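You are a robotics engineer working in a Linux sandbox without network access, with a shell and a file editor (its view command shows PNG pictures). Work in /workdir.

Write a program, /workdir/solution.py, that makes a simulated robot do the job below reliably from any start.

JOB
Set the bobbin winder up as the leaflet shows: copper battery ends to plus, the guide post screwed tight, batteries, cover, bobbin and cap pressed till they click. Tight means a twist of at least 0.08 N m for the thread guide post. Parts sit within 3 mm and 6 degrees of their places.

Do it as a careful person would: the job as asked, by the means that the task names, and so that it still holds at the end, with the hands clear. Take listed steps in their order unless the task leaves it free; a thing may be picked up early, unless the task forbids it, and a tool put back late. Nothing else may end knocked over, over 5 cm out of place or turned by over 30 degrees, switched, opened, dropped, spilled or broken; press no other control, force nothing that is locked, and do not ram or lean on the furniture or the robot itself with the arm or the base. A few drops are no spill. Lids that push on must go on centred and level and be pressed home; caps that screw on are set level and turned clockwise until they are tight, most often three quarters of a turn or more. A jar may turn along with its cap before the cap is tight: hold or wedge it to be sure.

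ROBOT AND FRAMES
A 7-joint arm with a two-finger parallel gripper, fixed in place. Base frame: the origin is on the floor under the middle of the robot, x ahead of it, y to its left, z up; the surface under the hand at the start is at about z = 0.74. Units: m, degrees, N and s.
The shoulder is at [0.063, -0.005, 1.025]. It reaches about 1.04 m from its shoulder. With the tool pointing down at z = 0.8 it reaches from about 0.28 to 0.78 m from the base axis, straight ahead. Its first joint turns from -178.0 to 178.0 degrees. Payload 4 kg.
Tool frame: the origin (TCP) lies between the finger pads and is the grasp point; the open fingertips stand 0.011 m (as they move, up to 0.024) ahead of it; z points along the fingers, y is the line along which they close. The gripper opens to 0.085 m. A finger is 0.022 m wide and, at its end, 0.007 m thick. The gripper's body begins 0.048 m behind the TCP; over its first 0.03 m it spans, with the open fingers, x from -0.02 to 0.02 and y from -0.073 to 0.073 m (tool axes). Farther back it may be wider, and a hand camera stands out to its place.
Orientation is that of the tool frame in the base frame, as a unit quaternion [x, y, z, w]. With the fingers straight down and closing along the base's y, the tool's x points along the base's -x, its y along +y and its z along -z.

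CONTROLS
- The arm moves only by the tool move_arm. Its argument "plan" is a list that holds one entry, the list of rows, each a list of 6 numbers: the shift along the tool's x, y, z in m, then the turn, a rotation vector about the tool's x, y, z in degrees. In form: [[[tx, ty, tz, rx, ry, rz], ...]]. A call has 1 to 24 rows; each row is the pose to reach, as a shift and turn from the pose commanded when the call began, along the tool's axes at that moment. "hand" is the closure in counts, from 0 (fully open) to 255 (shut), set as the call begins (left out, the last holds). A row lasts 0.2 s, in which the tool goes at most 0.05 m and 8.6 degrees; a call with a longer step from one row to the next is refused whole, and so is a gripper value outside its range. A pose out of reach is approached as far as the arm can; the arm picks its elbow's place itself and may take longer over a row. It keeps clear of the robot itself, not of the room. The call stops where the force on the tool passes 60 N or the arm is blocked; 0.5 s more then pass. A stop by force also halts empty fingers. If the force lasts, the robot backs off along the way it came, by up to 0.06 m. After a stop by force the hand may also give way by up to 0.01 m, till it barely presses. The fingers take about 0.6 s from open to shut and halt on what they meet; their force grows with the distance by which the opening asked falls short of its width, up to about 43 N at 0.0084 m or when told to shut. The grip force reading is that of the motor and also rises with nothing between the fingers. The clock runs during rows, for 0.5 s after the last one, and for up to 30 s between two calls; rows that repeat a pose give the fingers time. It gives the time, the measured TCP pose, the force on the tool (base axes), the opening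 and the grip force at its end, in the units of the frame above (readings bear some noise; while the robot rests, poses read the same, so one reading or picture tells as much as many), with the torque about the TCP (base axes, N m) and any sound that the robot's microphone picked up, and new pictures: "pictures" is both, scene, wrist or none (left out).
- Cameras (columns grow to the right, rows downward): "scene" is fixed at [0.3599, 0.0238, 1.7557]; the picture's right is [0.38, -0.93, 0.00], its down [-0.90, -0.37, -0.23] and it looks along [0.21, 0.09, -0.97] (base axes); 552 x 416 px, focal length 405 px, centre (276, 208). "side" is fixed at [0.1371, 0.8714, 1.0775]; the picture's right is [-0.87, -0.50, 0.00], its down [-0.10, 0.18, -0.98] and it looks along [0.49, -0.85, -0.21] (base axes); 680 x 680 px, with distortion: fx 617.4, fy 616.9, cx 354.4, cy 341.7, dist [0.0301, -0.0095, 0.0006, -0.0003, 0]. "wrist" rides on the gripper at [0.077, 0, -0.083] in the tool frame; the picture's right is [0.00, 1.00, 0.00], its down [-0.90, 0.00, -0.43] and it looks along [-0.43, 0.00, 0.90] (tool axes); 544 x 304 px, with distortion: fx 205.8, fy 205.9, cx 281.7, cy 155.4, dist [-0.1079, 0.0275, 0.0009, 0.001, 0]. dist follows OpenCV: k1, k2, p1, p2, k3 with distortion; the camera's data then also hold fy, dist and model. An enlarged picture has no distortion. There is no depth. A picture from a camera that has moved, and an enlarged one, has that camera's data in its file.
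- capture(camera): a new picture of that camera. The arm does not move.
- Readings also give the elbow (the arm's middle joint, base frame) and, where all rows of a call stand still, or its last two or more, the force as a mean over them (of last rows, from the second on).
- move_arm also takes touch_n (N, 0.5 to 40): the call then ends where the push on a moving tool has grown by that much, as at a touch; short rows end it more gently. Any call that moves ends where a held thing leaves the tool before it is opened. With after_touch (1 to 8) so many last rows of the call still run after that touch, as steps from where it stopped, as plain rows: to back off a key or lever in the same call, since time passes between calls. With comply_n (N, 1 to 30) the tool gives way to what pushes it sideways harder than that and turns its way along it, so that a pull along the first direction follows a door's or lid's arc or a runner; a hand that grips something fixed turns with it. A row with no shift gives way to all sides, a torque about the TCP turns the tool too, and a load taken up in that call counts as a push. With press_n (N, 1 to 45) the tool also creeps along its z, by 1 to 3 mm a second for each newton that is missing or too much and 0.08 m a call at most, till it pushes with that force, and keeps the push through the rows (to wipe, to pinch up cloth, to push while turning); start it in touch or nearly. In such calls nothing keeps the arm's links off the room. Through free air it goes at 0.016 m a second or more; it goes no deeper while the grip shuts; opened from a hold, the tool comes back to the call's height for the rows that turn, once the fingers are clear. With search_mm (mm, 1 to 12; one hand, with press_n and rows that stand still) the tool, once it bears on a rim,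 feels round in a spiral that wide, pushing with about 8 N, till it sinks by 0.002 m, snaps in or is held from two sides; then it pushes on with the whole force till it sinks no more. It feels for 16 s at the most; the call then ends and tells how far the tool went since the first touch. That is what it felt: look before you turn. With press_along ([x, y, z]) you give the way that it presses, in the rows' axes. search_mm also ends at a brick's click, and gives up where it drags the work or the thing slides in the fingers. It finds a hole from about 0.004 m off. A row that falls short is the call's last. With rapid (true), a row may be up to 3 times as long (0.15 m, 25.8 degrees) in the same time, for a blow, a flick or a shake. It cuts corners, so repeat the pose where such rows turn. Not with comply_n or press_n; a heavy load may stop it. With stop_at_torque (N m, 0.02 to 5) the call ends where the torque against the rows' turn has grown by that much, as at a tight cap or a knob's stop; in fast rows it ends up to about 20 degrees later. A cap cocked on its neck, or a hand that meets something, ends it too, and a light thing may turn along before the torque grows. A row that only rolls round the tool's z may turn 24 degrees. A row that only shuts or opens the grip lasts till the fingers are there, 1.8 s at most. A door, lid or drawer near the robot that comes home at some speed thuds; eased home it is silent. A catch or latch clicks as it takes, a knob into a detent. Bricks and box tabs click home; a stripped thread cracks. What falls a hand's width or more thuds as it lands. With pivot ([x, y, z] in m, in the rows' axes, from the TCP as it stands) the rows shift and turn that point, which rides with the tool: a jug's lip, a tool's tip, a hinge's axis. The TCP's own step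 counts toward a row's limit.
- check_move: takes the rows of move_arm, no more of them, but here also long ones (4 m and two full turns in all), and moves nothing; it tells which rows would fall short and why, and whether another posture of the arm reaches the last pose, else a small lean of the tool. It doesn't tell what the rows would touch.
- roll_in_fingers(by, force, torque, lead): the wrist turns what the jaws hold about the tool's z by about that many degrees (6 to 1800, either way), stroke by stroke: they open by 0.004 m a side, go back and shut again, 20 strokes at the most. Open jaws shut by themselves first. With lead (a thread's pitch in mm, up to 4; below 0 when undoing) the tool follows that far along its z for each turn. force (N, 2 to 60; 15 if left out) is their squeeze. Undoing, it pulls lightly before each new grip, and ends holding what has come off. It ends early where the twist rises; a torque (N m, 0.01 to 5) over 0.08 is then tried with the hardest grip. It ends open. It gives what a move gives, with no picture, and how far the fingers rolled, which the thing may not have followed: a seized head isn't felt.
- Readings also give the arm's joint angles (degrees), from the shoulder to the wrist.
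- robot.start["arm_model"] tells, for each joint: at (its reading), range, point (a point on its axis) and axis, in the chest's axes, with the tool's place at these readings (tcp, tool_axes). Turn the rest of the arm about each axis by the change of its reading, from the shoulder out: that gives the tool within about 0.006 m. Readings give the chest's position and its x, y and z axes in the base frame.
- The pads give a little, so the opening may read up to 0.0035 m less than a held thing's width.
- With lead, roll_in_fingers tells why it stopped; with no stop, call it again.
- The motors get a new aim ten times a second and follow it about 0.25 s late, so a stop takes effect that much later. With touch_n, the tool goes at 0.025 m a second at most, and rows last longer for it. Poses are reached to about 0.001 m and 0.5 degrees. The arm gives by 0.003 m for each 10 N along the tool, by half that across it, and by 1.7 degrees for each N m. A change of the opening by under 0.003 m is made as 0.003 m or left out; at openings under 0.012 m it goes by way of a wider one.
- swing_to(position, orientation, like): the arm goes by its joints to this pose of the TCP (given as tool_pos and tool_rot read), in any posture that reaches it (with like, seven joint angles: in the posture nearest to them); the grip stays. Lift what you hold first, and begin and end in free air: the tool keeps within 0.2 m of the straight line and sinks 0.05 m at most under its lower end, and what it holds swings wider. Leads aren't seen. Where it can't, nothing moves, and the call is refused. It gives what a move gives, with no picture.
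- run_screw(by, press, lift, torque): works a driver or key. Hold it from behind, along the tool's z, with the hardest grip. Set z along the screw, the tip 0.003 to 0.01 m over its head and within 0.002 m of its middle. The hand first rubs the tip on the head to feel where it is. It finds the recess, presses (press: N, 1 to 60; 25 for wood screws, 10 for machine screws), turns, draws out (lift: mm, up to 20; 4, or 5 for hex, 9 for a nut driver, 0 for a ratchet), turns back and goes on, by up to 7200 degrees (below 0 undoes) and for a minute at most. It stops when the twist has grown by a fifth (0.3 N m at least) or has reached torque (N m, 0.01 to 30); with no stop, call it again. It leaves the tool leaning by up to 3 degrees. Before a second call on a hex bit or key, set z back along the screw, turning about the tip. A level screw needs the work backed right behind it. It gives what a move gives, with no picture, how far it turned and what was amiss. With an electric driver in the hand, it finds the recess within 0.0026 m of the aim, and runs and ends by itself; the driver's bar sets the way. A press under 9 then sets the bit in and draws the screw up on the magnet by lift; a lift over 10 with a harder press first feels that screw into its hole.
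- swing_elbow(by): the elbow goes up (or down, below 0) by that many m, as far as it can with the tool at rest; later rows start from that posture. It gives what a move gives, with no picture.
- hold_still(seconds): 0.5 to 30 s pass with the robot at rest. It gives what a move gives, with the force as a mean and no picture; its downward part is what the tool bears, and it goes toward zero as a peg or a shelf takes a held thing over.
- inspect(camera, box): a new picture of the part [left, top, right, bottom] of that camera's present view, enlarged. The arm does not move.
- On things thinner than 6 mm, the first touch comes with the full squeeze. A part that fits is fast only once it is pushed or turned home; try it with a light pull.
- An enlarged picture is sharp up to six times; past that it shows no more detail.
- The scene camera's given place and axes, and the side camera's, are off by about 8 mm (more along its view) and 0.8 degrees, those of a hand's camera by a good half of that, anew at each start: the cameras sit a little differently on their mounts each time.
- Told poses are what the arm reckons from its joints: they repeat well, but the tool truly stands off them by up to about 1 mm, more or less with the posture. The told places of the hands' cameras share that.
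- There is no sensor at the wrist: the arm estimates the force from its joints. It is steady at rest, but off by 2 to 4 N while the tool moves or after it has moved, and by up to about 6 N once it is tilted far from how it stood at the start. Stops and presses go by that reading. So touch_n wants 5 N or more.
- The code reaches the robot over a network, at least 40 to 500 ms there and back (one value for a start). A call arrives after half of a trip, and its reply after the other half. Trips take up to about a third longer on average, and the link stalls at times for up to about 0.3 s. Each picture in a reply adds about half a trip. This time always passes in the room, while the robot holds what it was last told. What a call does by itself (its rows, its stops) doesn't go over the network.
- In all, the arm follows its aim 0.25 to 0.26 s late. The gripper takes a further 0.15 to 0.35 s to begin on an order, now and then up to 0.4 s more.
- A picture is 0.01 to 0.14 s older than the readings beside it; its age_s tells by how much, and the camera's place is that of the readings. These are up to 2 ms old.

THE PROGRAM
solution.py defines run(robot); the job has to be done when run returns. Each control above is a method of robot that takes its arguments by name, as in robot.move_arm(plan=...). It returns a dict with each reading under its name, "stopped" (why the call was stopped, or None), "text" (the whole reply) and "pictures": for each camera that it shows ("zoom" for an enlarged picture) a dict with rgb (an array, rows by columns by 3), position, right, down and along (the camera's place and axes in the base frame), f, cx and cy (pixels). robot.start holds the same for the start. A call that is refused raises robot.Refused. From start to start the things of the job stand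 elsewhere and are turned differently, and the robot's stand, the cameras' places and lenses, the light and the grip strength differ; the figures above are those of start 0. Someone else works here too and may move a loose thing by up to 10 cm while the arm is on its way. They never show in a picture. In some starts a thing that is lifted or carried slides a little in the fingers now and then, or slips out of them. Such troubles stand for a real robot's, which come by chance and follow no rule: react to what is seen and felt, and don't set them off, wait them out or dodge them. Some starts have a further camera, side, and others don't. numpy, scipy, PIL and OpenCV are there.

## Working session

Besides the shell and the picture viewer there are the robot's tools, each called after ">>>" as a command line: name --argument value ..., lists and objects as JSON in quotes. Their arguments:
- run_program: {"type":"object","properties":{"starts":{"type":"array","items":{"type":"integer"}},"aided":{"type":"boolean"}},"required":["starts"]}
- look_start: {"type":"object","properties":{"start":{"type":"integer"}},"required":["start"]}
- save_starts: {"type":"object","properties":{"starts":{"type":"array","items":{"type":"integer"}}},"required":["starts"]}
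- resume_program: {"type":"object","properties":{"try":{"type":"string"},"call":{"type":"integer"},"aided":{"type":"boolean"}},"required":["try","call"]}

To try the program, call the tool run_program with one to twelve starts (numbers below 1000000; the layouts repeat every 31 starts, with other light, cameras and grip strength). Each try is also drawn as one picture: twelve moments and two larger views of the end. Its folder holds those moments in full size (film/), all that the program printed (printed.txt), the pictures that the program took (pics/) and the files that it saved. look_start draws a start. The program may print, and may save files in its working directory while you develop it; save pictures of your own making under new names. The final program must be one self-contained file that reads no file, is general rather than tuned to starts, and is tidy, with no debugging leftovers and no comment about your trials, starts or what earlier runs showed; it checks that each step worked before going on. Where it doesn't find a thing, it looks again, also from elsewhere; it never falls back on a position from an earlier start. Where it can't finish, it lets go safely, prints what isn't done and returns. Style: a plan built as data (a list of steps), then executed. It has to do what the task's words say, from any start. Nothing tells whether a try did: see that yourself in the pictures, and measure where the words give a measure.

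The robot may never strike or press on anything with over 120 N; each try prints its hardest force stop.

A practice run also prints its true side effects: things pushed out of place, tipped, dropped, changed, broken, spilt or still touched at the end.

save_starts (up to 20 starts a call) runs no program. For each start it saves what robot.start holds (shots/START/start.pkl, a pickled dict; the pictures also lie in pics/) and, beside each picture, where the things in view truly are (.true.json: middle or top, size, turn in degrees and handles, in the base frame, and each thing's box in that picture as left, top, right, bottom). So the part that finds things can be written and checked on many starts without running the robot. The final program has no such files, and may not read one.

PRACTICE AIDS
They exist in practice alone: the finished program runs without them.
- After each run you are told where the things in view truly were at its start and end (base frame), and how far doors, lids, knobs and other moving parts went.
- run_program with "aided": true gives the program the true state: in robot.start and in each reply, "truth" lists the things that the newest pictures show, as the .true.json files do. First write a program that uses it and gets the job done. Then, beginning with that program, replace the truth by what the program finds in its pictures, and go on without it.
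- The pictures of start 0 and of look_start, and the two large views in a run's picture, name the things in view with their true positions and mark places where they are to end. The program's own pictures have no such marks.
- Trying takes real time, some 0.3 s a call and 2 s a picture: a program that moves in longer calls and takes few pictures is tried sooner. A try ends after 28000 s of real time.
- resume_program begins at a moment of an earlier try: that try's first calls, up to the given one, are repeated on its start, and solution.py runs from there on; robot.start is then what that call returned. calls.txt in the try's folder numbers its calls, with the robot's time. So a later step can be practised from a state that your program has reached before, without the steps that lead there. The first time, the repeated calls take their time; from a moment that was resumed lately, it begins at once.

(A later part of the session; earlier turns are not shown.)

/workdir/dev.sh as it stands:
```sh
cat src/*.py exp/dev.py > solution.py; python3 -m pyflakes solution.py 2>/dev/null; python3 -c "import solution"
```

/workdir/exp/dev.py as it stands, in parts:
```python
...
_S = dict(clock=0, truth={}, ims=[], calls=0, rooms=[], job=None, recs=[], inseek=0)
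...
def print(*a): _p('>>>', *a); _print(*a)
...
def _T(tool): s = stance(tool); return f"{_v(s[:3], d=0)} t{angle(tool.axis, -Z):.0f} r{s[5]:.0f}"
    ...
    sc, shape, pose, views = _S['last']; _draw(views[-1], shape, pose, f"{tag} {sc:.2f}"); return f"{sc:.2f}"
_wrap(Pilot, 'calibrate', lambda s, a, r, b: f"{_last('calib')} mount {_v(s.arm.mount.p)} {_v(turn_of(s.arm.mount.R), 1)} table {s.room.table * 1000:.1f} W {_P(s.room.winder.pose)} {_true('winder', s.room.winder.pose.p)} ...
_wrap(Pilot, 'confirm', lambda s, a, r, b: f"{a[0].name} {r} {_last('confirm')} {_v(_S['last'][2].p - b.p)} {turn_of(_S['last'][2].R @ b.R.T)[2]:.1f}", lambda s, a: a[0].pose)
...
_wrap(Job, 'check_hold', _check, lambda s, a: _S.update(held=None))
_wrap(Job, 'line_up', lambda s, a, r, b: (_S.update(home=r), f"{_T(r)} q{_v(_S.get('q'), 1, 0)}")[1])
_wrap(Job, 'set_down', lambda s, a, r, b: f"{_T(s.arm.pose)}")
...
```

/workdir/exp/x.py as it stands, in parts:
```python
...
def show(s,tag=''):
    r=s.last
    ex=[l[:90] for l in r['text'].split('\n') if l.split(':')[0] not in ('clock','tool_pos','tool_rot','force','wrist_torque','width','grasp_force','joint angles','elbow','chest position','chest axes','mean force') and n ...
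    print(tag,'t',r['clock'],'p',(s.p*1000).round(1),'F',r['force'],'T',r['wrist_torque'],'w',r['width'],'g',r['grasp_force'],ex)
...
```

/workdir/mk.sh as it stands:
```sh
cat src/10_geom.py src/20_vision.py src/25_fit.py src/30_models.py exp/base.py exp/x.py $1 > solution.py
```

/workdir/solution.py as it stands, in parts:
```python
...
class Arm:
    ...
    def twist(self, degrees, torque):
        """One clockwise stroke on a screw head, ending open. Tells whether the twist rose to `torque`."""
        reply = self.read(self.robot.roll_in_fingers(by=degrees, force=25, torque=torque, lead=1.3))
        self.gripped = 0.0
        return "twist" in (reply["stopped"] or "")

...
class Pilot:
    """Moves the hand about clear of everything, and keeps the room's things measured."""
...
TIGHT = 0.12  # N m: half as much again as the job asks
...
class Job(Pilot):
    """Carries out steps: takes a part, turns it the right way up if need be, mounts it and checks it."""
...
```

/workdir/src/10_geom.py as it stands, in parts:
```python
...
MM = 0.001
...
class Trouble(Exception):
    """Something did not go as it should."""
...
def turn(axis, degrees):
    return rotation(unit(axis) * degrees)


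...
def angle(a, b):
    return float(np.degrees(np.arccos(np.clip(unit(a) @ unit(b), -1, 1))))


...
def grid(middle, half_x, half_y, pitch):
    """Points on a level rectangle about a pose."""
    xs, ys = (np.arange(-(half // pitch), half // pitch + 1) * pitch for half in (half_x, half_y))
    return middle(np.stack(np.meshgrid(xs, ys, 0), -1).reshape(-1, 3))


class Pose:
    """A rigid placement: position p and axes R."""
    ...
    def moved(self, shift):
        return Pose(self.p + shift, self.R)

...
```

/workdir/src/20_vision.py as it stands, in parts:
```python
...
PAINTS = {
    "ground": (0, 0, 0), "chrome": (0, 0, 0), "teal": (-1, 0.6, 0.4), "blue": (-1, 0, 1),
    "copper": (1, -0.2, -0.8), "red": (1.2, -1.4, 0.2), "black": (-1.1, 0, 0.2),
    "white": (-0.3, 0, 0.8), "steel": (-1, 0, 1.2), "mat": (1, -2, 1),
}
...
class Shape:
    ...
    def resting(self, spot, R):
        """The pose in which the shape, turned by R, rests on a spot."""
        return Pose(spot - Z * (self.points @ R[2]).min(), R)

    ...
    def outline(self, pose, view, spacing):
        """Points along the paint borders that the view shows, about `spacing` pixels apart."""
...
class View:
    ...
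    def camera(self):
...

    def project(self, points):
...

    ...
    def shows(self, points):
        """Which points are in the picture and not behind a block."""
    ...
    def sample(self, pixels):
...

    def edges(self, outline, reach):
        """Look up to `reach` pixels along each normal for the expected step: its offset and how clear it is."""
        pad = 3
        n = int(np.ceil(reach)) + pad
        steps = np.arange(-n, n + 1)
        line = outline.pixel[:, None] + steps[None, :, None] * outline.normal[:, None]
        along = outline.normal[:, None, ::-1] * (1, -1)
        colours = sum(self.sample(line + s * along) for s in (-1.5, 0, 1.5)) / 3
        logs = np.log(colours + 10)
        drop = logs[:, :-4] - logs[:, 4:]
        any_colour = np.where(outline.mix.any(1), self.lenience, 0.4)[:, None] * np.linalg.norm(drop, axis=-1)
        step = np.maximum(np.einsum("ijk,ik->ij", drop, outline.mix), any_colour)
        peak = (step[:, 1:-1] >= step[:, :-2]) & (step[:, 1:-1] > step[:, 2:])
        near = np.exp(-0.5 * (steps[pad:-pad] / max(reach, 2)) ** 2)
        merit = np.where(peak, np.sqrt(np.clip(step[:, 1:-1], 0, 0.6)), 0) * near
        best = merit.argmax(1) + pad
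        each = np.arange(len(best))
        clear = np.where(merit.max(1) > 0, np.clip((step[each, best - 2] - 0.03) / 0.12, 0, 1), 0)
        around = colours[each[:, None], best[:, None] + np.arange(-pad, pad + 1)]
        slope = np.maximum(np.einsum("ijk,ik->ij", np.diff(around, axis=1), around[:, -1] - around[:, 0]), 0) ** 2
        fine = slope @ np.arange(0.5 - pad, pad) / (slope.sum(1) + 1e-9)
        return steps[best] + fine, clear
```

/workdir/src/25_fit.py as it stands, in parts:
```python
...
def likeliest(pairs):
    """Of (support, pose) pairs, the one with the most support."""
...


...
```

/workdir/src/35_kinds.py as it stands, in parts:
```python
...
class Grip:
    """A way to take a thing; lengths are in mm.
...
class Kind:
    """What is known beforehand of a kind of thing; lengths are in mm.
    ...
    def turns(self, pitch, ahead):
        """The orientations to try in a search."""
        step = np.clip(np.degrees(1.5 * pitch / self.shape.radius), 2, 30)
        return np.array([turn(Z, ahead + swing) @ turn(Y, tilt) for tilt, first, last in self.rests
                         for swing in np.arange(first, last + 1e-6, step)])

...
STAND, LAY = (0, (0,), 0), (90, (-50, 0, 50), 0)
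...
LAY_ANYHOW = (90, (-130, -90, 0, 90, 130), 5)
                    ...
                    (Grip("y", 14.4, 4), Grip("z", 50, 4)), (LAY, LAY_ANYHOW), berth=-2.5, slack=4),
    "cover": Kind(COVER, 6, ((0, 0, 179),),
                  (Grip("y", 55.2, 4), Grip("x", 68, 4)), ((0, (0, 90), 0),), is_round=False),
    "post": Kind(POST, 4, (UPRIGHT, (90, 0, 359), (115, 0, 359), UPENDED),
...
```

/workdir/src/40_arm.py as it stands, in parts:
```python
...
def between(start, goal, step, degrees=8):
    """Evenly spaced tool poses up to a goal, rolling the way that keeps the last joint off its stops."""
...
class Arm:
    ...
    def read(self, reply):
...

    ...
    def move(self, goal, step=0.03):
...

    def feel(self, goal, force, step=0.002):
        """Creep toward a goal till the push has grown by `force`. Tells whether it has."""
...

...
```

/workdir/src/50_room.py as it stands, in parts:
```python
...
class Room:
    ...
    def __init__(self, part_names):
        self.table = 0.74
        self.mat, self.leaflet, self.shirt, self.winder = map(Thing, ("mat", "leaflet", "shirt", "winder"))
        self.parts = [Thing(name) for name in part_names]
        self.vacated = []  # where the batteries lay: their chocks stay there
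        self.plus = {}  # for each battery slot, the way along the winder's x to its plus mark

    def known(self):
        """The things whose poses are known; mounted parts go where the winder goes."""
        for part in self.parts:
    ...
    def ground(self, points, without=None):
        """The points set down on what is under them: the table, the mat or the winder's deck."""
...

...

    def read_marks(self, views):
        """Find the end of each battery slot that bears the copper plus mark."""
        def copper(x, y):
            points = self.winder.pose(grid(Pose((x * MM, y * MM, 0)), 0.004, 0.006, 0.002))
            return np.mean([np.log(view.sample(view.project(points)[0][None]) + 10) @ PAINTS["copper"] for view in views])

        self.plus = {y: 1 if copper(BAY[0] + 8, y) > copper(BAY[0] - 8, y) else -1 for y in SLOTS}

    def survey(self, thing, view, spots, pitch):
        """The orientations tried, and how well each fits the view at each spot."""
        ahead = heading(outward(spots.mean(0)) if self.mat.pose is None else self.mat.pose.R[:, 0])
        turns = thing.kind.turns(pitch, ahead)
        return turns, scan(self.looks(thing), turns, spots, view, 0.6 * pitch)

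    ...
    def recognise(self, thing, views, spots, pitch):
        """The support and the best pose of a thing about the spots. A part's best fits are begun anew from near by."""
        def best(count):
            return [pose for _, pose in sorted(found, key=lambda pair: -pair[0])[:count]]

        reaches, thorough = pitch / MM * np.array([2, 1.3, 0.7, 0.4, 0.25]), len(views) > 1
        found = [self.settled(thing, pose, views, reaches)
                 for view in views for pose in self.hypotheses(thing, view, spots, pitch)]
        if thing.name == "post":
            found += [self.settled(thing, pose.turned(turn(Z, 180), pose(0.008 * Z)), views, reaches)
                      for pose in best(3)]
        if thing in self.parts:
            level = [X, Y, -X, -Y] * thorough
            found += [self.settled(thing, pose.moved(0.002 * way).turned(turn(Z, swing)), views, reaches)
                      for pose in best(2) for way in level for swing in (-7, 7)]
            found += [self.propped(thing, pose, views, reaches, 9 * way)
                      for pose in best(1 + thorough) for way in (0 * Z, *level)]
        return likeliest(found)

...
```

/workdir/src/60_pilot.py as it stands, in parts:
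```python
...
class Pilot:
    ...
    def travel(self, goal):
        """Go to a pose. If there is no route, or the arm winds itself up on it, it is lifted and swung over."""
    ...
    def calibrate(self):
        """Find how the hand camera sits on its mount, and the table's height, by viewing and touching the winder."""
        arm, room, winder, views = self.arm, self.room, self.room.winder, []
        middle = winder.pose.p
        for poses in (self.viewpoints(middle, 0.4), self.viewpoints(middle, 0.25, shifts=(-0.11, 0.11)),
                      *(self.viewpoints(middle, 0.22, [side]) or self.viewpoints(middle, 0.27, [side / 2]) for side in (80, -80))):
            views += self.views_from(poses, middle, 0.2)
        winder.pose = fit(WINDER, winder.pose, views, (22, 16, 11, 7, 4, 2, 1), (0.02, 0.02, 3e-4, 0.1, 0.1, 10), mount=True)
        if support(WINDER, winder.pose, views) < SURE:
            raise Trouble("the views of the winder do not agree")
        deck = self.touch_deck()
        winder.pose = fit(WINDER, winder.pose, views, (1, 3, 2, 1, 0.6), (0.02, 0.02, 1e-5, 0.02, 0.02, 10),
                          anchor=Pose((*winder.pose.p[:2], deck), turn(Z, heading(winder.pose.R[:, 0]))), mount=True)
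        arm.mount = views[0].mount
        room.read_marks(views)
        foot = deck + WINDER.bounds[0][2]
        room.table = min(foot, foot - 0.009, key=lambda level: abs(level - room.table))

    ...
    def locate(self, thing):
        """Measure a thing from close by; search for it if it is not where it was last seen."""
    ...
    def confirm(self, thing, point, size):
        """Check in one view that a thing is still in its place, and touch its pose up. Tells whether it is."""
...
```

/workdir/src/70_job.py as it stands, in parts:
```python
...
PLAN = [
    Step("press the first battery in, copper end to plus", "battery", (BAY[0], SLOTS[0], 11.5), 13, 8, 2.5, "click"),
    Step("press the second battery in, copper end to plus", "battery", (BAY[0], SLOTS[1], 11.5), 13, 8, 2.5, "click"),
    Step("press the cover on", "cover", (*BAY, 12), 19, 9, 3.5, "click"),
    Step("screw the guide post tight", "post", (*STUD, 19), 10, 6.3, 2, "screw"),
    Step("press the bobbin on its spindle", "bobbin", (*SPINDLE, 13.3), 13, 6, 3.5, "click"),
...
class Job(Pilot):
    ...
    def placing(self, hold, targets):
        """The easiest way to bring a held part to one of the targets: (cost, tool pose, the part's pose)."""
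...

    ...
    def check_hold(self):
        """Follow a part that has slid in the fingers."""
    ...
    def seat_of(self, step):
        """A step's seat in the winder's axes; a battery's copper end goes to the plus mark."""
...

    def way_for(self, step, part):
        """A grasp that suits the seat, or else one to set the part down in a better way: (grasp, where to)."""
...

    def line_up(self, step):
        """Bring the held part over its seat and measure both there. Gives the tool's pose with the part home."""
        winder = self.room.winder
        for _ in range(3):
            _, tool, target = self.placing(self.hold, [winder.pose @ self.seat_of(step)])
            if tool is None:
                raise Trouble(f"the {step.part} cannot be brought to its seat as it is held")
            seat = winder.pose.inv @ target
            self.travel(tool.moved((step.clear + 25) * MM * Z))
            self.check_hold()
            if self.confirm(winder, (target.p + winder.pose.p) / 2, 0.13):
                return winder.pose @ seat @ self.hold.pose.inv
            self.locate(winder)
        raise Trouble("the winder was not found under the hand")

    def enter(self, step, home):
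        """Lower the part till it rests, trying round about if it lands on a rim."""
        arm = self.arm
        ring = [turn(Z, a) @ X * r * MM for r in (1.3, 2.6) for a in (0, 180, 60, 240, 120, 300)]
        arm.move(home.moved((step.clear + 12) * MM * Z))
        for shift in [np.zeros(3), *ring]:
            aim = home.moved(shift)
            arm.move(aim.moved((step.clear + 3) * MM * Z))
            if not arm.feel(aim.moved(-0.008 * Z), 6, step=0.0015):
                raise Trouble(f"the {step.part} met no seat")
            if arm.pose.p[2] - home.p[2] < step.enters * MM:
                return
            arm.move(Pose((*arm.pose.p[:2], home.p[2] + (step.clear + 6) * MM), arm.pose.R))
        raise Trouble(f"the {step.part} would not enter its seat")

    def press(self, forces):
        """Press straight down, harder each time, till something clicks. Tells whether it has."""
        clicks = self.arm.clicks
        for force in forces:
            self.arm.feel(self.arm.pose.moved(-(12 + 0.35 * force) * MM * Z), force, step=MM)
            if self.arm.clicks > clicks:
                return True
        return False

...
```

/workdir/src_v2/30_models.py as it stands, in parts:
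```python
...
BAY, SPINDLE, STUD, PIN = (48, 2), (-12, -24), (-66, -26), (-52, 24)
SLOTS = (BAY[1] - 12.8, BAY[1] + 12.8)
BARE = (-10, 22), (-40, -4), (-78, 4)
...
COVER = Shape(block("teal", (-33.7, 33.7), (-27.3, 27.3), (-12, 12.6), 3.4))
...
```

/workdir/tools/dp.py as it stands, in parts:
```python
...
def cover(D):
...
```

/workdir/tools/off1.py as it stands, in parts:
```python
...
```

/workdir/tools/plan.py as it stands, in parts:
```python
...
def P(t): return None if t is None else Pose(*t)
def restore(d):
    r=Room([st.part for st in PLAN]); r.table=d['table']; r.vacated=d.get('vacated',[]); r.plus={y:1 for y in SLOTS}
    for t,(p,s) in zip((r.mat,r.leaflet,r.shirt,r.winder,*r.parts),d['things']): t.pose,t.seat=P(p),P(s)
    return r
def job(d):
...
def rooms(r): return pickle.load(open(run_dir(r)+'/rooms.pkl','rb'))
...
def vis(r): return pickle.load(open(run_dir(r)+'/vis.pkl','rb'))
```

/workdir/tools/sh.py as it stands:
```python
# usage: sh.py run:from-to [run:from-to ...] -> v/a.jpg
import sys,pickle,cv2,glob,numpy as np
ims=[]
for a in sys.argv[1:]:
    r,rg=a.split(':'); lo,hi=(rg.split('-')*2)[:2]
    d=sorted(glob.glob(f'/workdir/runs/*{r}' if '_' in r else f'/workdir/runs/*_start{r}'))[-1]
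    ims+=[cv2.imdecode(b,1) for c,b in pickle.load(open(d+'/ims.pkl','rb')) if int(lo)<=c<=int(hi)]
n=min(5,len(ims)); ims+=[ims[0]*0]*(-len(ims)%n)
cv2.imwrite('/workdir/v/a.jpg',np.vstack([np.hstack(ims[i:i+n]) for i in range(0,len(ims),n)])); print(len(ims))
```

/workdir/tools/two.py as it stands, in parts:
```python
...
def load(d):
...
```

```bash
cd /workdir; cat > /tmp/t.py <<'E'
exec(open('/workdir/tools/ev.py').read())
ims=[]
for run,call in (('024_start89',153),('024_start89',213),('024_start93',256),('024_start87',274)):
    d=[d for d in vis(run) if d['call']==call][0]
    ims+=[cv2.imdecode(v['png'],1)[:,100:444,::-1] for v in d['views']]
cv2.imwrite('/workdir/v/a.png',np.vstack([np.hstack(ims[:4]),np.hstack(ims[4:])]))
E
python3 /tmp/t.py
```

```text
(no output)
```

View /workdir/v/a.png

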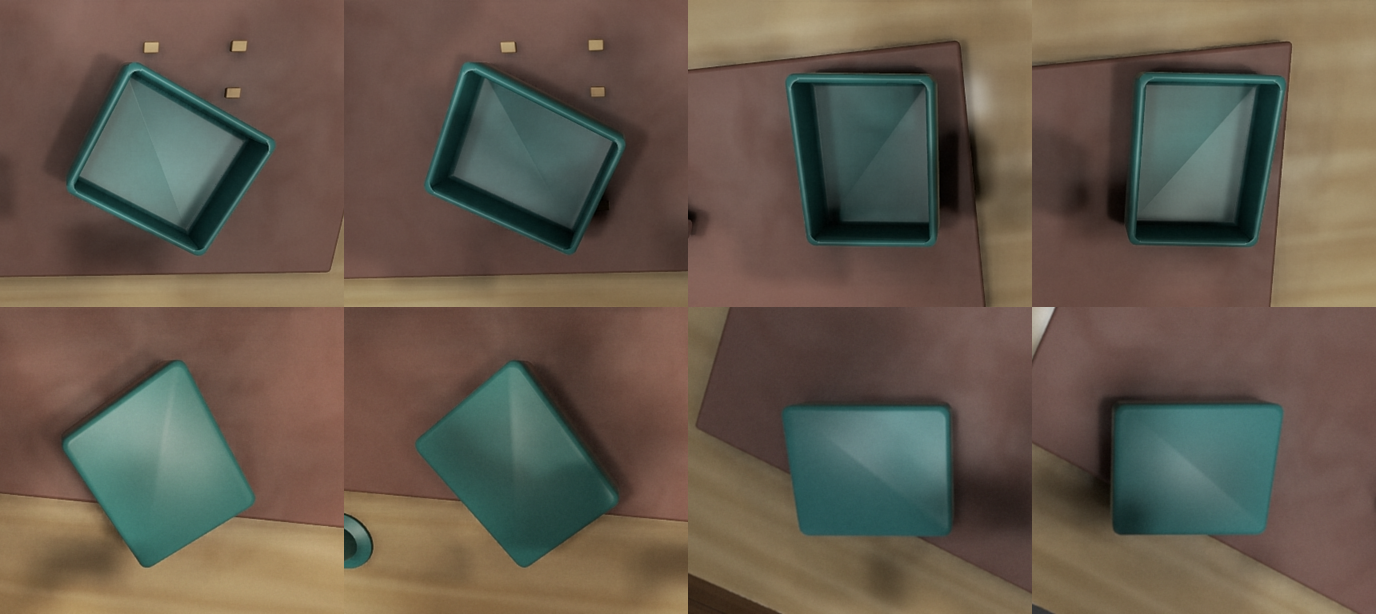

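```bash
cd /workdir; python3 tools/sh.py 024_start93:195-235; cat > /tmp/t.py <<'E'
exec(open('/workdir/tools/plan.py').read())
R=[]
for f in sorted(glob.glob('/workdir/runs/02*/vis.pkl'))+sorted(glob.glob('/workdir/runs/019*/vis.pkl')):
    for d in pickle.load(open(f,'rb')):
        if d['name']!='cover' or d['got'][0]<0.42: continue
        pose=P(d['got'][1]); out=[]; teal=[]
        for v in map(unpack,d['views']):
            pts=grid(pose.moved(0.012*pose.axis),0.0281,0.0221,0.001)
            logs=np.log(v.sample(v.project(pts)[0].reshape(45,57,2))+10)
            g=logs[...,1]; out.append(np.percentile(np.hypot(*np.gradient(g)),97)); teal.append(np.median(logs@PAINTS['teal']))
        R.append((d['truth'][0]['tilt']>90,np.mean(out),np.mean(teal)))
R=np.array(R); print('up',np.sort(R[R[:,0]==0,1]).round(3)[-12:],len(R),'down',R[R[:,0]==1,1].round(3)); print(np.sort(R[:,2]).round(2))
E
python3 /tmp/t.py
```

```text
15
up [0.044 0.048 0.049 0.05  0.05  0.051 0.051 0.052 0.054 0.055 0.059 0.06 ] 44 down [0.381 0.401 0.39  0.396 0.388 0.397 0.387]
[0.18 0.22 0.23 0.24 0.24 0.24 0.24 0.24 0.27 0.31 0.32 0.33 0.34 0.34 0.34 0.34 0.34 0.35 0.35 0.35 0.37 0.37 0.38 0.38 0.39 0.41 0.41 0.41 0.41 0.43 0.43 0.43 0.44 0.45 0.46 0.46 0.46 0.47 0.48
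 0.49 0.51 0.57 0.59 0.63]
```

View /workdir/v/a.jpg

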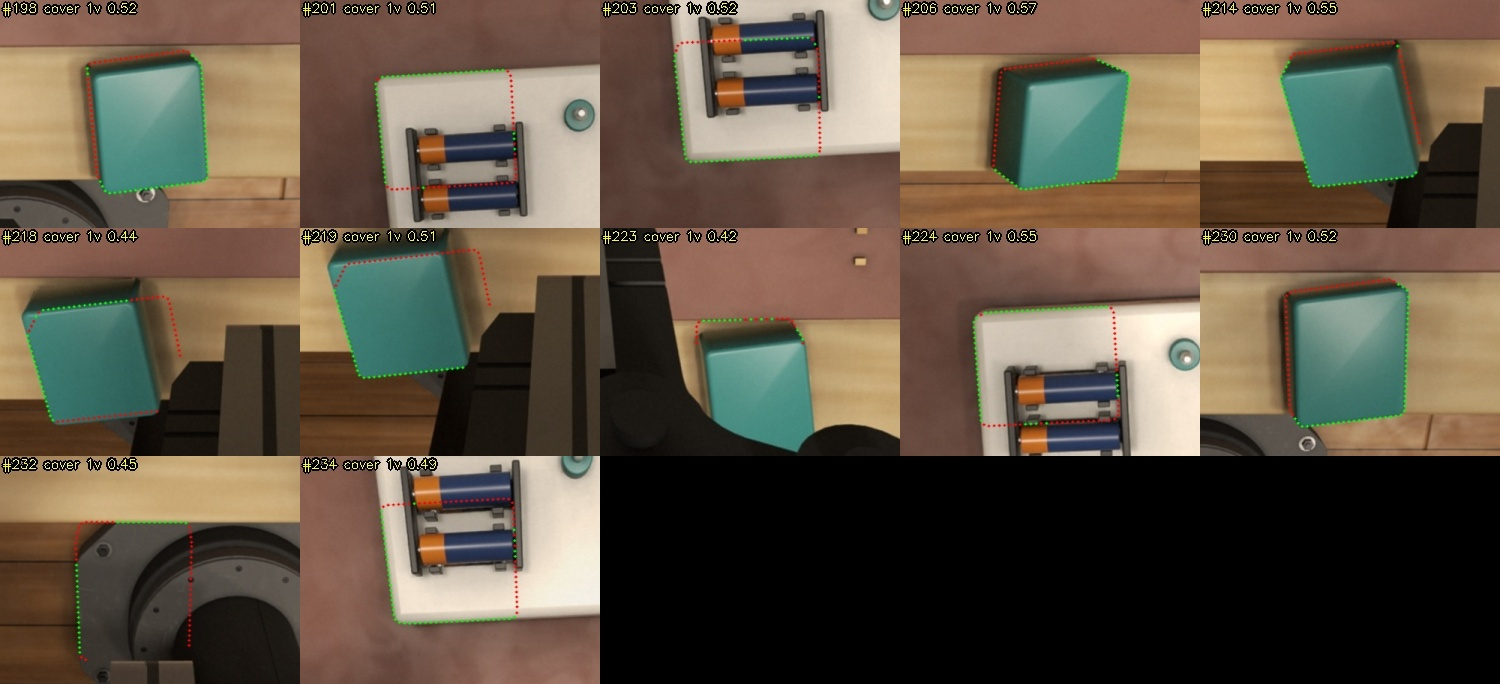

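```bash
cd /workdir; cat > /tmp/e.py <<'E'
import sys; sys.path.insert(0,'/workdir/tools'); from ed import *
sub('src/10_geom.py','''    """Points on a level rectangle about a pose."""''','''    """Points on a rectangle about a pose, in the plane of its x and y."""''')
sub('src/20_vision.py','''    def edges(self, outline''','''    def tints(self, points):
        """The log colours at which points show."""
        return np.log(self.sample(self.project(points)[0][None])[0] + 10)

    def edges(self, outline''')
between('src/50_room.py','    def read_marks(self','    def survey(self','''    def read_deck(self, views):
        """Find the end of each battery slot that bears the copper plus mark, and note how white shows."""
        def tint(x, y):
            points = self.winder.pose(grid(Pose((x * MM, y * MM, 0)), 0.004, 0.006, 0.002))
            return np.mean([view.tints(points) for view in views], axis=(0, 1))

        self.plus = {y: 1 if (tint(BAY[0] + 8, y) - tint(BAY[0] - 8, y)) @ PAINTS["copper"] > 0 else -1 for y in SLOTS}
        self.white = np.median([tint(x, y) for x, y in BARE], axis=0)

    def vet_cover(self, cover, score, pose, views):
        """A cover has to be teal inside its outline. Its top is smooth, while its hollow side shows edges."""
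        inside = grid(pose, 0.028, 0.022, 0.002)
        if np.median([(view.tints(inside) - self.white) @ PAINTS["teal"] for view in views]) < 0.12:
            return 0.0, pose
        sides = [pose, pose @ Pose(R=turn(X, 180))]
        for (side, other), view in itertools.product((sides, sides[::-1]), views):
            if angle(side.axis, view.camera.p - side.p) < 60:
                face = grid(side.moved(0.012 * side.axis), 0.027, 0.021, MM)
                steps = sum(np.abs(view.tints(face + MM * way) - view.tints(face - MM * way)) for way in side.R.T[:2])
                return score, side if np.percentile(steps, 97) < 0.4 else other
        return score, max(sides, key=lambda side: side.axis @ (cover.pose or pose).axis)

''')
sub('src/50_room.py','''        return likeliest(found)''','''        score, pose = likeliest(found)
        return self.vet_cover(thing, score, pose, views) if pose and thing.name == "cover" else (score, pose)''')
sub('src/50_room.py','''plus mark

    def known''','''plus mark
        self.white = np.zeros(3)  # the log colour of the winder's deck

    def known''')
sub('src/60_pilot.py','room.read_marks(views)','room.read_deck(views)')
sub('src/35_kinds.py','''    "cover": Kind(COVER, 6, ((0, 0, 179),),
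                  (Grip("y", 55.2, 4), Grip("x", 68, 4)), ((0, (0, 90), 0),), is_round=False),''',
'''    "cover": Kind(COVER, 6, ((0, 0, 179), (90, 0, 179)),
                  (Grip("y", 55.2, 4), Grip("x", 68, 4)), ((0, (0, 90), 0), LAY, LAY_ANYHOW), is_round=False),''')
sub('src/35_kinds.py','''        return np.array([turn(Z, ahead + swing) @ turn(Y, tilt) for tilt, first, last in self.rests
                         for swing in np.arange(first, last + 1e-6, step)])''','''        return np.array([turn(Z, ahead + swing) @ turn(Y, tilt) @ turn(Z, spin) for tilt, first, last in self.rests
                         for spin in ((0, 90) if tilt and not self.is_round else (0,))
                         for swing in np.arange(first, last + 1e-6, step)])''')
between('src/70_job.py','    def line_up(self','    def press(self','''    def line_up(self, step):
        """Bring the held part over its seat and measure both there. Gives the part's pose once it is home."""
        winder = self.room.winder
        for _ in range(3):
            _, tool, target = self.placing(self.hold, [winder.pose @ self.seat_of(step)])
            if tool is None:
                raise Trouble(f"the {step.part} cannot be brought to its seat as it is held")
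            seat = winder.pose.inv @ target
            self.travel(tool.moved((step.clear + 25) * MM * Z))
            self.check_hold()
            if self.confirm(winder, (target.p + winder.pose.p) / 2, 0.13):
                return winder.pose @ seat
            self.locate(winder)
        raise Trouble("the winder was not found under the hand")

    def enter(self, step, home):
        """Lower the part till it rests. If it stops too high and has not slid, it is on a rim: try round about."""
        arm, hold = self.arm, self.hold

        def height():
            return (arm.pose(hold.pose.p) - home.p)[2] / MM

        ring = [turn(Z, a) @ X * r * MM for r in (1.3, 2.6) for a in (0, 180, 60, 240, 120, 300)]
        arm.move((home @ hold.pose.inv).moved((step.clear + 12) * MM * Z))
        for shift in [np.zeros(3), *ring]:
            aim = (home @ hold.pose.inv).moved(shift)
            arm.move(aim.moved((step.clear + 4) * MM * Z))
            if not arm.feel(aim.moved(-0.008 * Z), 6, step=0.0015):
                raise Trouble(f"the {step.part} met no seat")
            if height() > step.enters:
                self.check_hold()
            if height() < step.enters:
                return
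            arm.move(arm.pose.moved((step.clear + 6 - min(height(), step.clear)) * MM * Z))
        raise Trouble(f"the {step.part} would not enter its seat")

''')
sub('exp/dev.py','''(_S.update(home=r), f"{_T(r)} q''','''(_S.update(home=r @ s.hold.pose.inv), f"{_T(_S['home'])} q''')
sub('tools/plan.py','r.plus={y:1 for y in SLOTS}','r.plus={y:1 for y in SLOTS}; r.white=np.array([5.489,5.455,5.403])')
sub('exp/dev.py','plus {list(s.room.plus.values())}','plus {list(s.room.plus.values())} white {s.room.white @ PAINTS[\'teal\']:.2f}')
E
python3 /tmp/e.py; sh dev.sh; export OMP_NUM_THREADS=1 OPENBLAS_NUM_THREADS=1; python3 tools/bench.py cover; cat > /tmp/t.py <<'E'
exec(open('/workdir/tools/plan.py').read())
R=[]
for f in sorted(glob.glob('/workdir/runs/02*/vis.pkl')):
    for d in pickle.load(open(f,'rb')):
        if d['name']!='cover' or d['got'][0]<0.42: continue
        side=P(d['got'][1])
        for view in map(unpack,d['views']):
            face = grid(side.moved(0.012 * side.axis), 0.027, 0.021, MM)
            steps = sum(np.abs(view.tints(face + MM * way) - view.tints(face - MM * way)) for way in side.R.T[:2])
            R.append((d['truth'][0]['tilt']>90,np.percentile(steps,97)))
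R=np.array(R); print('up',np.sort(R[R[:,0]==0,1]).round(2)[-8:],'down',np.sort(R[R[:,0]==1,1]).round(2))
d=rooms('024_start89')[-1]; j=job(d)
def chain(i,pose):
    part=j.room.parts[i]; old=part.pose; part.pose=pose; t0=time.time(); out=[]
    for _ in range(4):
        try: (tool,hold),stop=j.way_for(PLAN[i],part)
        except Trouble as e: out.append('FAIL'); break
        out.append(f"[w{hold.width*1000:.0f} tilt{angle(tool.axis,-Z):.0f} slant{angle(hold.pose.axis,-Z):.0f}]")
        if not stop: break
        _,t2,target=j.placing(hold,stop); tl=angle(target.axis,Z); out.append(f"->t{tl:.0f}/{angle(t2.axis,-Z):.0f}")
        part.pose=part.shape.resting(j.room.ground(target.p[None])[0],target.R)
    part.pose=old; print(part.name,pose.p,round(angle(pose.axis,Z)),' '.join(out),f"{time.time()-t0:.0f}s")
for spot in ((0.672,-0.08),(0.52,0.0)):
    g=j.room.ground(np.array([[*spot,0]]))[0]
    for R in [turn(Z,a)@turn(Y,180) for a in (0,45,90)]+[turn(Z,a)@turn(Y,90)@turn(Z,s) for a in (0,100) for s in (0,90)]: chain(2,COVER.resting(g,R))
E
python3 /tmp/t.py
```

```text
019_start63 140 cover 1 0.54 [-0.8 -0.   1.8] 0
019_start63 140 cover -1 0.54 [-0.8 -0.   1.8] 0
023_start81 126 cover 1 0.55 [-0.4 -0.5  1.2] 0
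023_start81 126 cover -1 0.55 [-0.4 -0.5  1.2] 0
023_start82 119 cover 1 0.55 [-0.7 -0.1  3.7] 10
023_start82 119 cover -1 0.55 [-0.6 -0.1  3.7] 10
cover 74 [0.54 0.55 0.61 0.69] cpu 1.0
up [0.18 0.19 0.19 0.19 0.2  0.21 0.21 0.24] down [0.83 0.87 0.89 0.94 0.96 0.99 1.02 1.04 1.07 1.08 1.1  1.16 1.17 1.26]
cover [ 0.672 -0.08   0.762] 180 [w55 tilt50 slant130] ->t90/40 [w55 tilt60 slant30] ->t0/30 [w55 tilt0 slant0] 1s
cover [ 0.672 -0.08   0.762] 180 [w55 tilt50 slant130] ->t90/40 [w55 tilt60 slant30] ->t0/30 [w55 tilt0 slant0] 1s
cover [ 0.672 -0.08   0.762] 180 [w55 tilt50 slant130] ->t90/40 [w55 tilt60 slant30] ->t0/30 [w55 tilt0 slant0] 1s
cover [ 0.672 -0.08   0.783] 90 [w55 tilt0 slant90] ->t90/0 [w55 tilt45 slant45] ->t0/45 [w55 tilt0 slant0] 1s
cover [ 0.672 -0.08   0.777] 90 FAIL 0s
cover [ 0.672 -0.08   0.783] 90 [w55 tilt60 slant30] ->t0/30 [w55 tilt0 slant0] 1s
cover [ 0.672 -0.08   0.777] 90 [w68 tilt55 slant35] ->t0/35 [w55 tilt0 slant0] 1s
cover [0.52  0.    0.762] 180 [w55 tilt40 slant140] ->t90/50 [w55 tilt60 slant30] ->t0/30 [w55 tilt0 slant0] 2s
cover [0.52  0.    0.762] 180 [w55 tilt50 slant130] ->t90/40 [w55 tilt60 slant30] ->t0/30 [w55 tilt0 slant0] 1s
cover [0.52  0.    0.762] 180 [w55 tilt50 slant130] ->t90/40 [w55 tilt60 slant30] ->t0/30 [w55 tilt0 slant0] 1s
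cover [0.52  0.    0.783] 90 [w55 tilt0 slant90] ->t90/0 [w55 tilt45 slant45] ->t0/45 [w55 tilt0 slant0] 1s
cover [0.52  0.    0.777] 90 [w68 tilt40 slant50] ->t0/50 [w55 tilt0 slant0] 0s
cover [0.52  0.    0.783] 90 [w55 tilt60 slant30] ->t0/30 [w55 tilt0 slant0] 1s
cover [0.52  0.    0.777] 90 [w68 tilt60 slant30] ->t0/30 [w55 tilt0 slant0] 1s
```

```bash
cd /workdir; sed -i 's/np.percentile(steps, 97) < 0.4 else/np.percentile(steps, 97) < 0.45 else/' src/50_room.py; cat > exp/skip.py <<'E'

# ======== practice: the first steps count as done
SKIP = 2
_mount, _seek2 = Job.mount, Pilot.seek
def _m(s, step, part):
    if PLAN.index(step) < SKIP: part.seat, part.fast = s.seat_of(step), True; return
    _mount(s, step, part)
Job.mount = _m
Pilot.seek = lambda s, thing, *a: None if thing in s.room.parts[:SKIP] else _seek2(s, thing, *a)
E
cat > exp/weak.py <<'E'

# ======== practice: the in-hand press and the first screwing are left short, to exercise finish_again
_press, _screw = Job.press, Job.screw
Job.press = lambda s, forces: False if s.hold else _press(s, forces)
def _s2(s, part):
    if s.hold:
        s.arm.twist(120, TIGHT); return False
    return _screw(s, part)
Job.screw = _s2
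E
cat src/*.py exp/dev.py exp/skip.py exp/weak.py > solution.py; python3 -c "import solution"; sed -n '144,147p' runs/024_start89/calls.txt
```

```text
144 244.4 s move_arm
145 246.3 s move_arm
146 247.8 s move_arm
147 250.9 s move_arm
```

>>> resume_program --try "024_start89" --call 146 --aided true

```text
start 89: the program ran to its end; ended at 248 s after 0 calls; force stops 0; side effects: none; picture: runs/025_start89/film.png
truly, at the start (base frame, m): bobbin winder middle [0.617, 0.167, 0.791], turned -110.0 degrees; winding spool middle [0.432, 0.336, 0.761], turned 172.0 degrees; battery middle [0.522, -0.039, 0.756], turned -92.0 degrees; battery middle [0.572, -0.04, 0.756], turned -92.0 degrees; battery cover middle [0.607, -0.136, 0.759], turned 106.0 degrees; thread guide post middle [0.657, 0.024, 0.76], turned -89.0 degrees; empty bobbin middle [0.696, 0.379, 0.755], turned 0.0 degrees; spool cap middle [0.433, 0.226, 0.748], turned 120.0 degrees
truly, at the end (base frame, m): bobbin winder middle [0.617, 0.168, 0.791], turned -110.0 degrees; winding spool middle [0.432, 0.336, 0.761], turned 172.0 degrees; battery middle [0.615, 0.117, 0.79], turned -109.0 degrees; battery middle [0.591, 0.126, 0.79], turned -109.0 degrees; battery cover middle [0.536, -0.027, 0.764], turned 61.0 degrees; thread guide post middle [0.66, 0.023, 0.76], turned -32.0 degrees; empty bobbin middle [0.696, 0.379, 0.755], turned 0.0 degrees; spool cap middle [0.433, 0.226, 0.748], turned 120.0 degrees; bobbin winder board middle [0.602, 0.149, 0.746], turned -92.0 degrees; bobbin winder leaflet middle [0.862, 0.264, 0.873], turned -94.0 degrees; teal t-shirt middle [0.797, -0.271, 0.768], its own corners (two of the hem, then the upper outer ends) [[0.734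, -0.253, 0.742], [0.763, -0.34, 0.742], [0.793, -0.367, 0.741], [0.753, -0.188, 0.741]], the middle of its top edge [0.897, -0.292, 0.742], 20% lying open
Traceback (most recent call last):
  File "solution.py", line 1536, in run
    try: _run(_Robot(robot))
         ~~~~^^^^^^^^^^^^^^^
  File "solution.py", line 1411, in run
    job = Job(robot, [step.part for step in PLAN])
  File "solution.py", line 879, in __init__
    self.arm, self.room = Arm(robot), Room(part_names)
                          ~~~^^^^^^^
  File "solution.py", line 600, in __init__
    self.lens = robot.start["pictures"]["wrist"]
                ~~~~~~~~~~~~~~~~~~~~~~~^^^^^^^^^
KeyError: 'wrist'
```

```bash
cd /workdir; cat >> exp/skip.py <<'E'
_run2 = run
def run(robot):
    for c in ('wrist', 'scene'): robot.start['pictures'].update(robot.capture(camera=c)['pictures'])
    _run2(robot)
E
cat src/*.py exp/dev.py exp/skip.py exp/weak.py > solution.py; python3 -c "import solution"
```

```text
(no output)
```

>>> resume_program --try "024_start89" --call 146 --aided true

```text
start 89: the program ran to its end; ended at 361 s after 57 calls; force stops 0; side effects: none; picture: runs/026_start89/film.png
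truly, at the start (base frame, m): bobbin winder middle [0.617, 0.167, 0.791], turned -110.0 degrees; winding spool middle [0.432, 0.336, 0.761], turned 172.0 degrees; battery middle [0.522, -0.039, 0.756], turned -92.0 degrees; battery middle [0.572, -0.04, 0.756], turned -92.0 degrees; battery cover middle [0.607, -0.136, 0.759], turned 106.0 degrees; thread guide post middle [0.657, 0.024, 0.76], turned -89.0 degrees; empty bobbin middle [0.696, 0.379, 0.755], turned 0.0 degrees; spool cap middle [0.433, 0.226, 0.748], turned 120.0 degrees
truly, at the end (base frame, m): bobbin winder middle [0.617, 0.168, 0.791], turned -110.0 degrees; winding spool middle [0.432, 0.336, 0.761], turned 172.0 degrees; battery middle [0.615, 0.117, 0.79], turned -109.0 degrees; battery middle [0.591, 0.126, 0.79], turned -109.0 degrees; battery cover middle [0.536, -0.027, 0.764], turned 61.0 degrees; thread guide post middle [0.66, 0.023, 0.76], turned -32.0 degrees; empty bobbin middle [0.696, 0.379, 0.755], turned 0.0 degrees; spool cap middle [0.433, 0.226, 0.748], turned 120.0 degrees; bobbin winder board middle [0.602, 0.149, 0.746], turned -92.0 degrees; bobbin winder leaflet middle [0.862, 0.264, 0.873], turned -94.0 degrees
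look the table over: the views of the winder do not agree
look the table over: the views of the winder do not agree
look the table over: the views of the winder do not agree
Not done: press the first battery in, copper end to plus; press the second battery in, copper end to plus; press the cover on; screw the guide post tight; press the bobbin on its spindle; put the spool on its pin; press the cap on
```

```bash
cd /workdir; cat >> exp/skip.py <<'E'
_cal = Pilot.calibrate
def _c(s):
    global SURE
    SURE = 0.4; _cal(s); SURE = 0.65; s.room.plus = {y: 1 for y in SLOTS}
Pilot.calibrate = _c
E
cat src/*.py exp/dev.py exp/skip.py exp/weak.py > solution.py; python3 -c "import solution"; grep -h "calibrate" runs/02[0234]*/dev.txt | awk '{printf "%s ", $3}'
```

```text
0.85 0.78 0.82 0.85 0.84 0.84 0.84 0.79 0.83 0.82 0.80 0.83 0.77 0.85 0.82 0.78 0.83 0.80 0.81 0.82 0.85 0.80 
```

>>> resume_program --try "024_start89" --call 146 --aided true

```text
start 89: the program ran to its end; ended at 621 s after 201 calls; force stops 0; side effects: none; picture: runs/027_start89/film.png
truly, at the start (base frame, m): bobbin winder middle [0.617, 0.167, 0.791], turned -110.0 degrees; winding spool middle [0.432, 0.336, 0.761], turned 172.0 degrees; battery middle [0.522, -0.039, 0.756], turned -92.0 degrees; battery middle [0.572, -0.04, 0.756], turned -92.0 degrees; battery cover middle [0.607, -0.136, 0.759], turned 106.0 degrees; thread guide post middle [0.657, 0.024, 0.76], turned -89.0 degrees; empty bobbin middle [0.696, 0.379, 0.755], turned 0.0 degrees; spool cap middle [0.433, 0.226, 0.748], turned 120.0 degrees
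truly, at the end (base frame, m): bobbin winder middle [0.617, 0.168, 0.791], turned -110.0 degrees; winding spool middle [0.432, 0.336, 0.761], turned 172.0 degrees; battery middle [0.615, 0.118, 0.79], turned -109.0 degrees; battery middle [0.591, 0.126, 0.79], turned -109.0 degrees; battery cover middle [0.603, 0.122, 0.791], turned -110.0 degrees; thread guide post middle [0.615, 0.239, 0.801], turned 134.0 degrees; empty bobbin middle [0.696, 0.379, 0.755], turned 0.0 degrees; spool cap middle [0.433, 0.226, 0.748], turned 120.0 degrees; bobbin winder board middle [0.602, 0.149, 0.746], turned -92.0 degrees; bobbin winder leaflet middle [0.862, 0.264, 0.873], turned -94.0 degrees
screw the guide post tight: the post is no longer where it was
Traceback (most recent call last):
  File "solution.py", line 1536, in run
    try: _run(_Robot(robot))
         ~~~~^^^^^^^^^^^^^^^
  File "solution.py", line 1415, in run
    if not job.persist(step.words, job.mount, step, part):
           ~~~~~~~~~~~^^^^^^^^^^^^^^^^^^^^^^^^^^^^^^^^^^^
  File "solution.py", line 1401, in persist
    action(*arguments)
    ~~~~~~^^^^^^^^^^^^
  File "solution.py", line 1549, in _m
    _mount(s, step, part)
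    ~~~~~~^^^^^^^^^^^^^^^
  File "solution.py", line 1369, in mount
    part.fast = self.screw(part)
                ~~~~~~~~~~^^^^^^
  File "solution.py", line 1567, in _s2
    s.arm.twist(120, TIGHT); return False
    ~~~~~~~~~~~^^^^^^^^^^^^
  File "solution.py", line 1481, in g
    m = say(self, a, r, before)
  File "solution.py", line 1513, in <lambda>
    _wrap(Arm, 'twist', lambda s, a, r, b: _S['tw'].append(f"{a[0]}:{(s.pose.p[2] - _S['home'].p[2]) * 1000:.1f}"))
                                           ~~^^^^^^
KeyError: 'tw'
```

```bash
cd /workdir && ls && wc -l src/*.py && cat exp/weak.py && cat exp/skip.py && cat dev.sh && ls -d runs/* 2>/dev/null | tail -5; ls | head -50
```

```text
dev.sh
exp
mk.sh
pics
runs
shots
solution.py
src
src_old
src_v1
src_v2
start0
tools
v
  104 src/10_geom.py
  178 src/20_vision.py
   91 src/25_fit.py
   46 src/30_models.py
   81 src/35_kinds.py
  181 src/40_arm.py
  173 src/50_room.py
  241 src/60_pilot.py
  324 src/70_job.py
 1419 total

# ======== practice: the in-hand press and the first screwing are left short, to exercise finish_again
_press, _screw = Job.press, Job.screw
Job.press = lambda s, forces: False if s.hold else _press(s, forces)
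def _s2(s, part):
    if s.hold:
        s.arm.twist(120, TIGHT); return False
    return _screw(s, part)
Job.screw = _s2

# ======== practice: the first steps count as done
SKIP = 2
_mount, _seek2 = Job.mount, Pilot.seek
def _m(s, step, part):
    if PLAN.index(step) < SKIP: part.seat, part.fast = s.seat_of(step), True; return
    _mount(s, step, part)
Job.mount = _m
Pilot.seek = lambda s, thing, *a: None if thing in s.room.parts[:SKIP] else _seek2(s, thing, *a)
_run2 = run
def run(robot):
    for c in ('wrist', 'scene'): robot.start['pictures'].update(robot.capture(camera=c)['pictures'])
    _run2(robot)
_cal = Pilot.calibrate
def _c(s):
    global SURE
    SURE = 0.4; _cal(s); SURE = 0.65; s.room.plus = {y: 1 for y in SLOTS}
Pilot.calibrate = _c
cat src/*.py exp/dev.py > solution.py; python3 -m pyflakes solution.py 2>/dev/null; python3 -c "import solution"
runs/024_start92
runs/024_start93
runs/025_start89
runs/026_start89
runs/027_start89
dev.sh
exp
mk.sh
pics
runs
shots
solution.py
src
src_old
src_v1
src_v2
start0
tools
v
```

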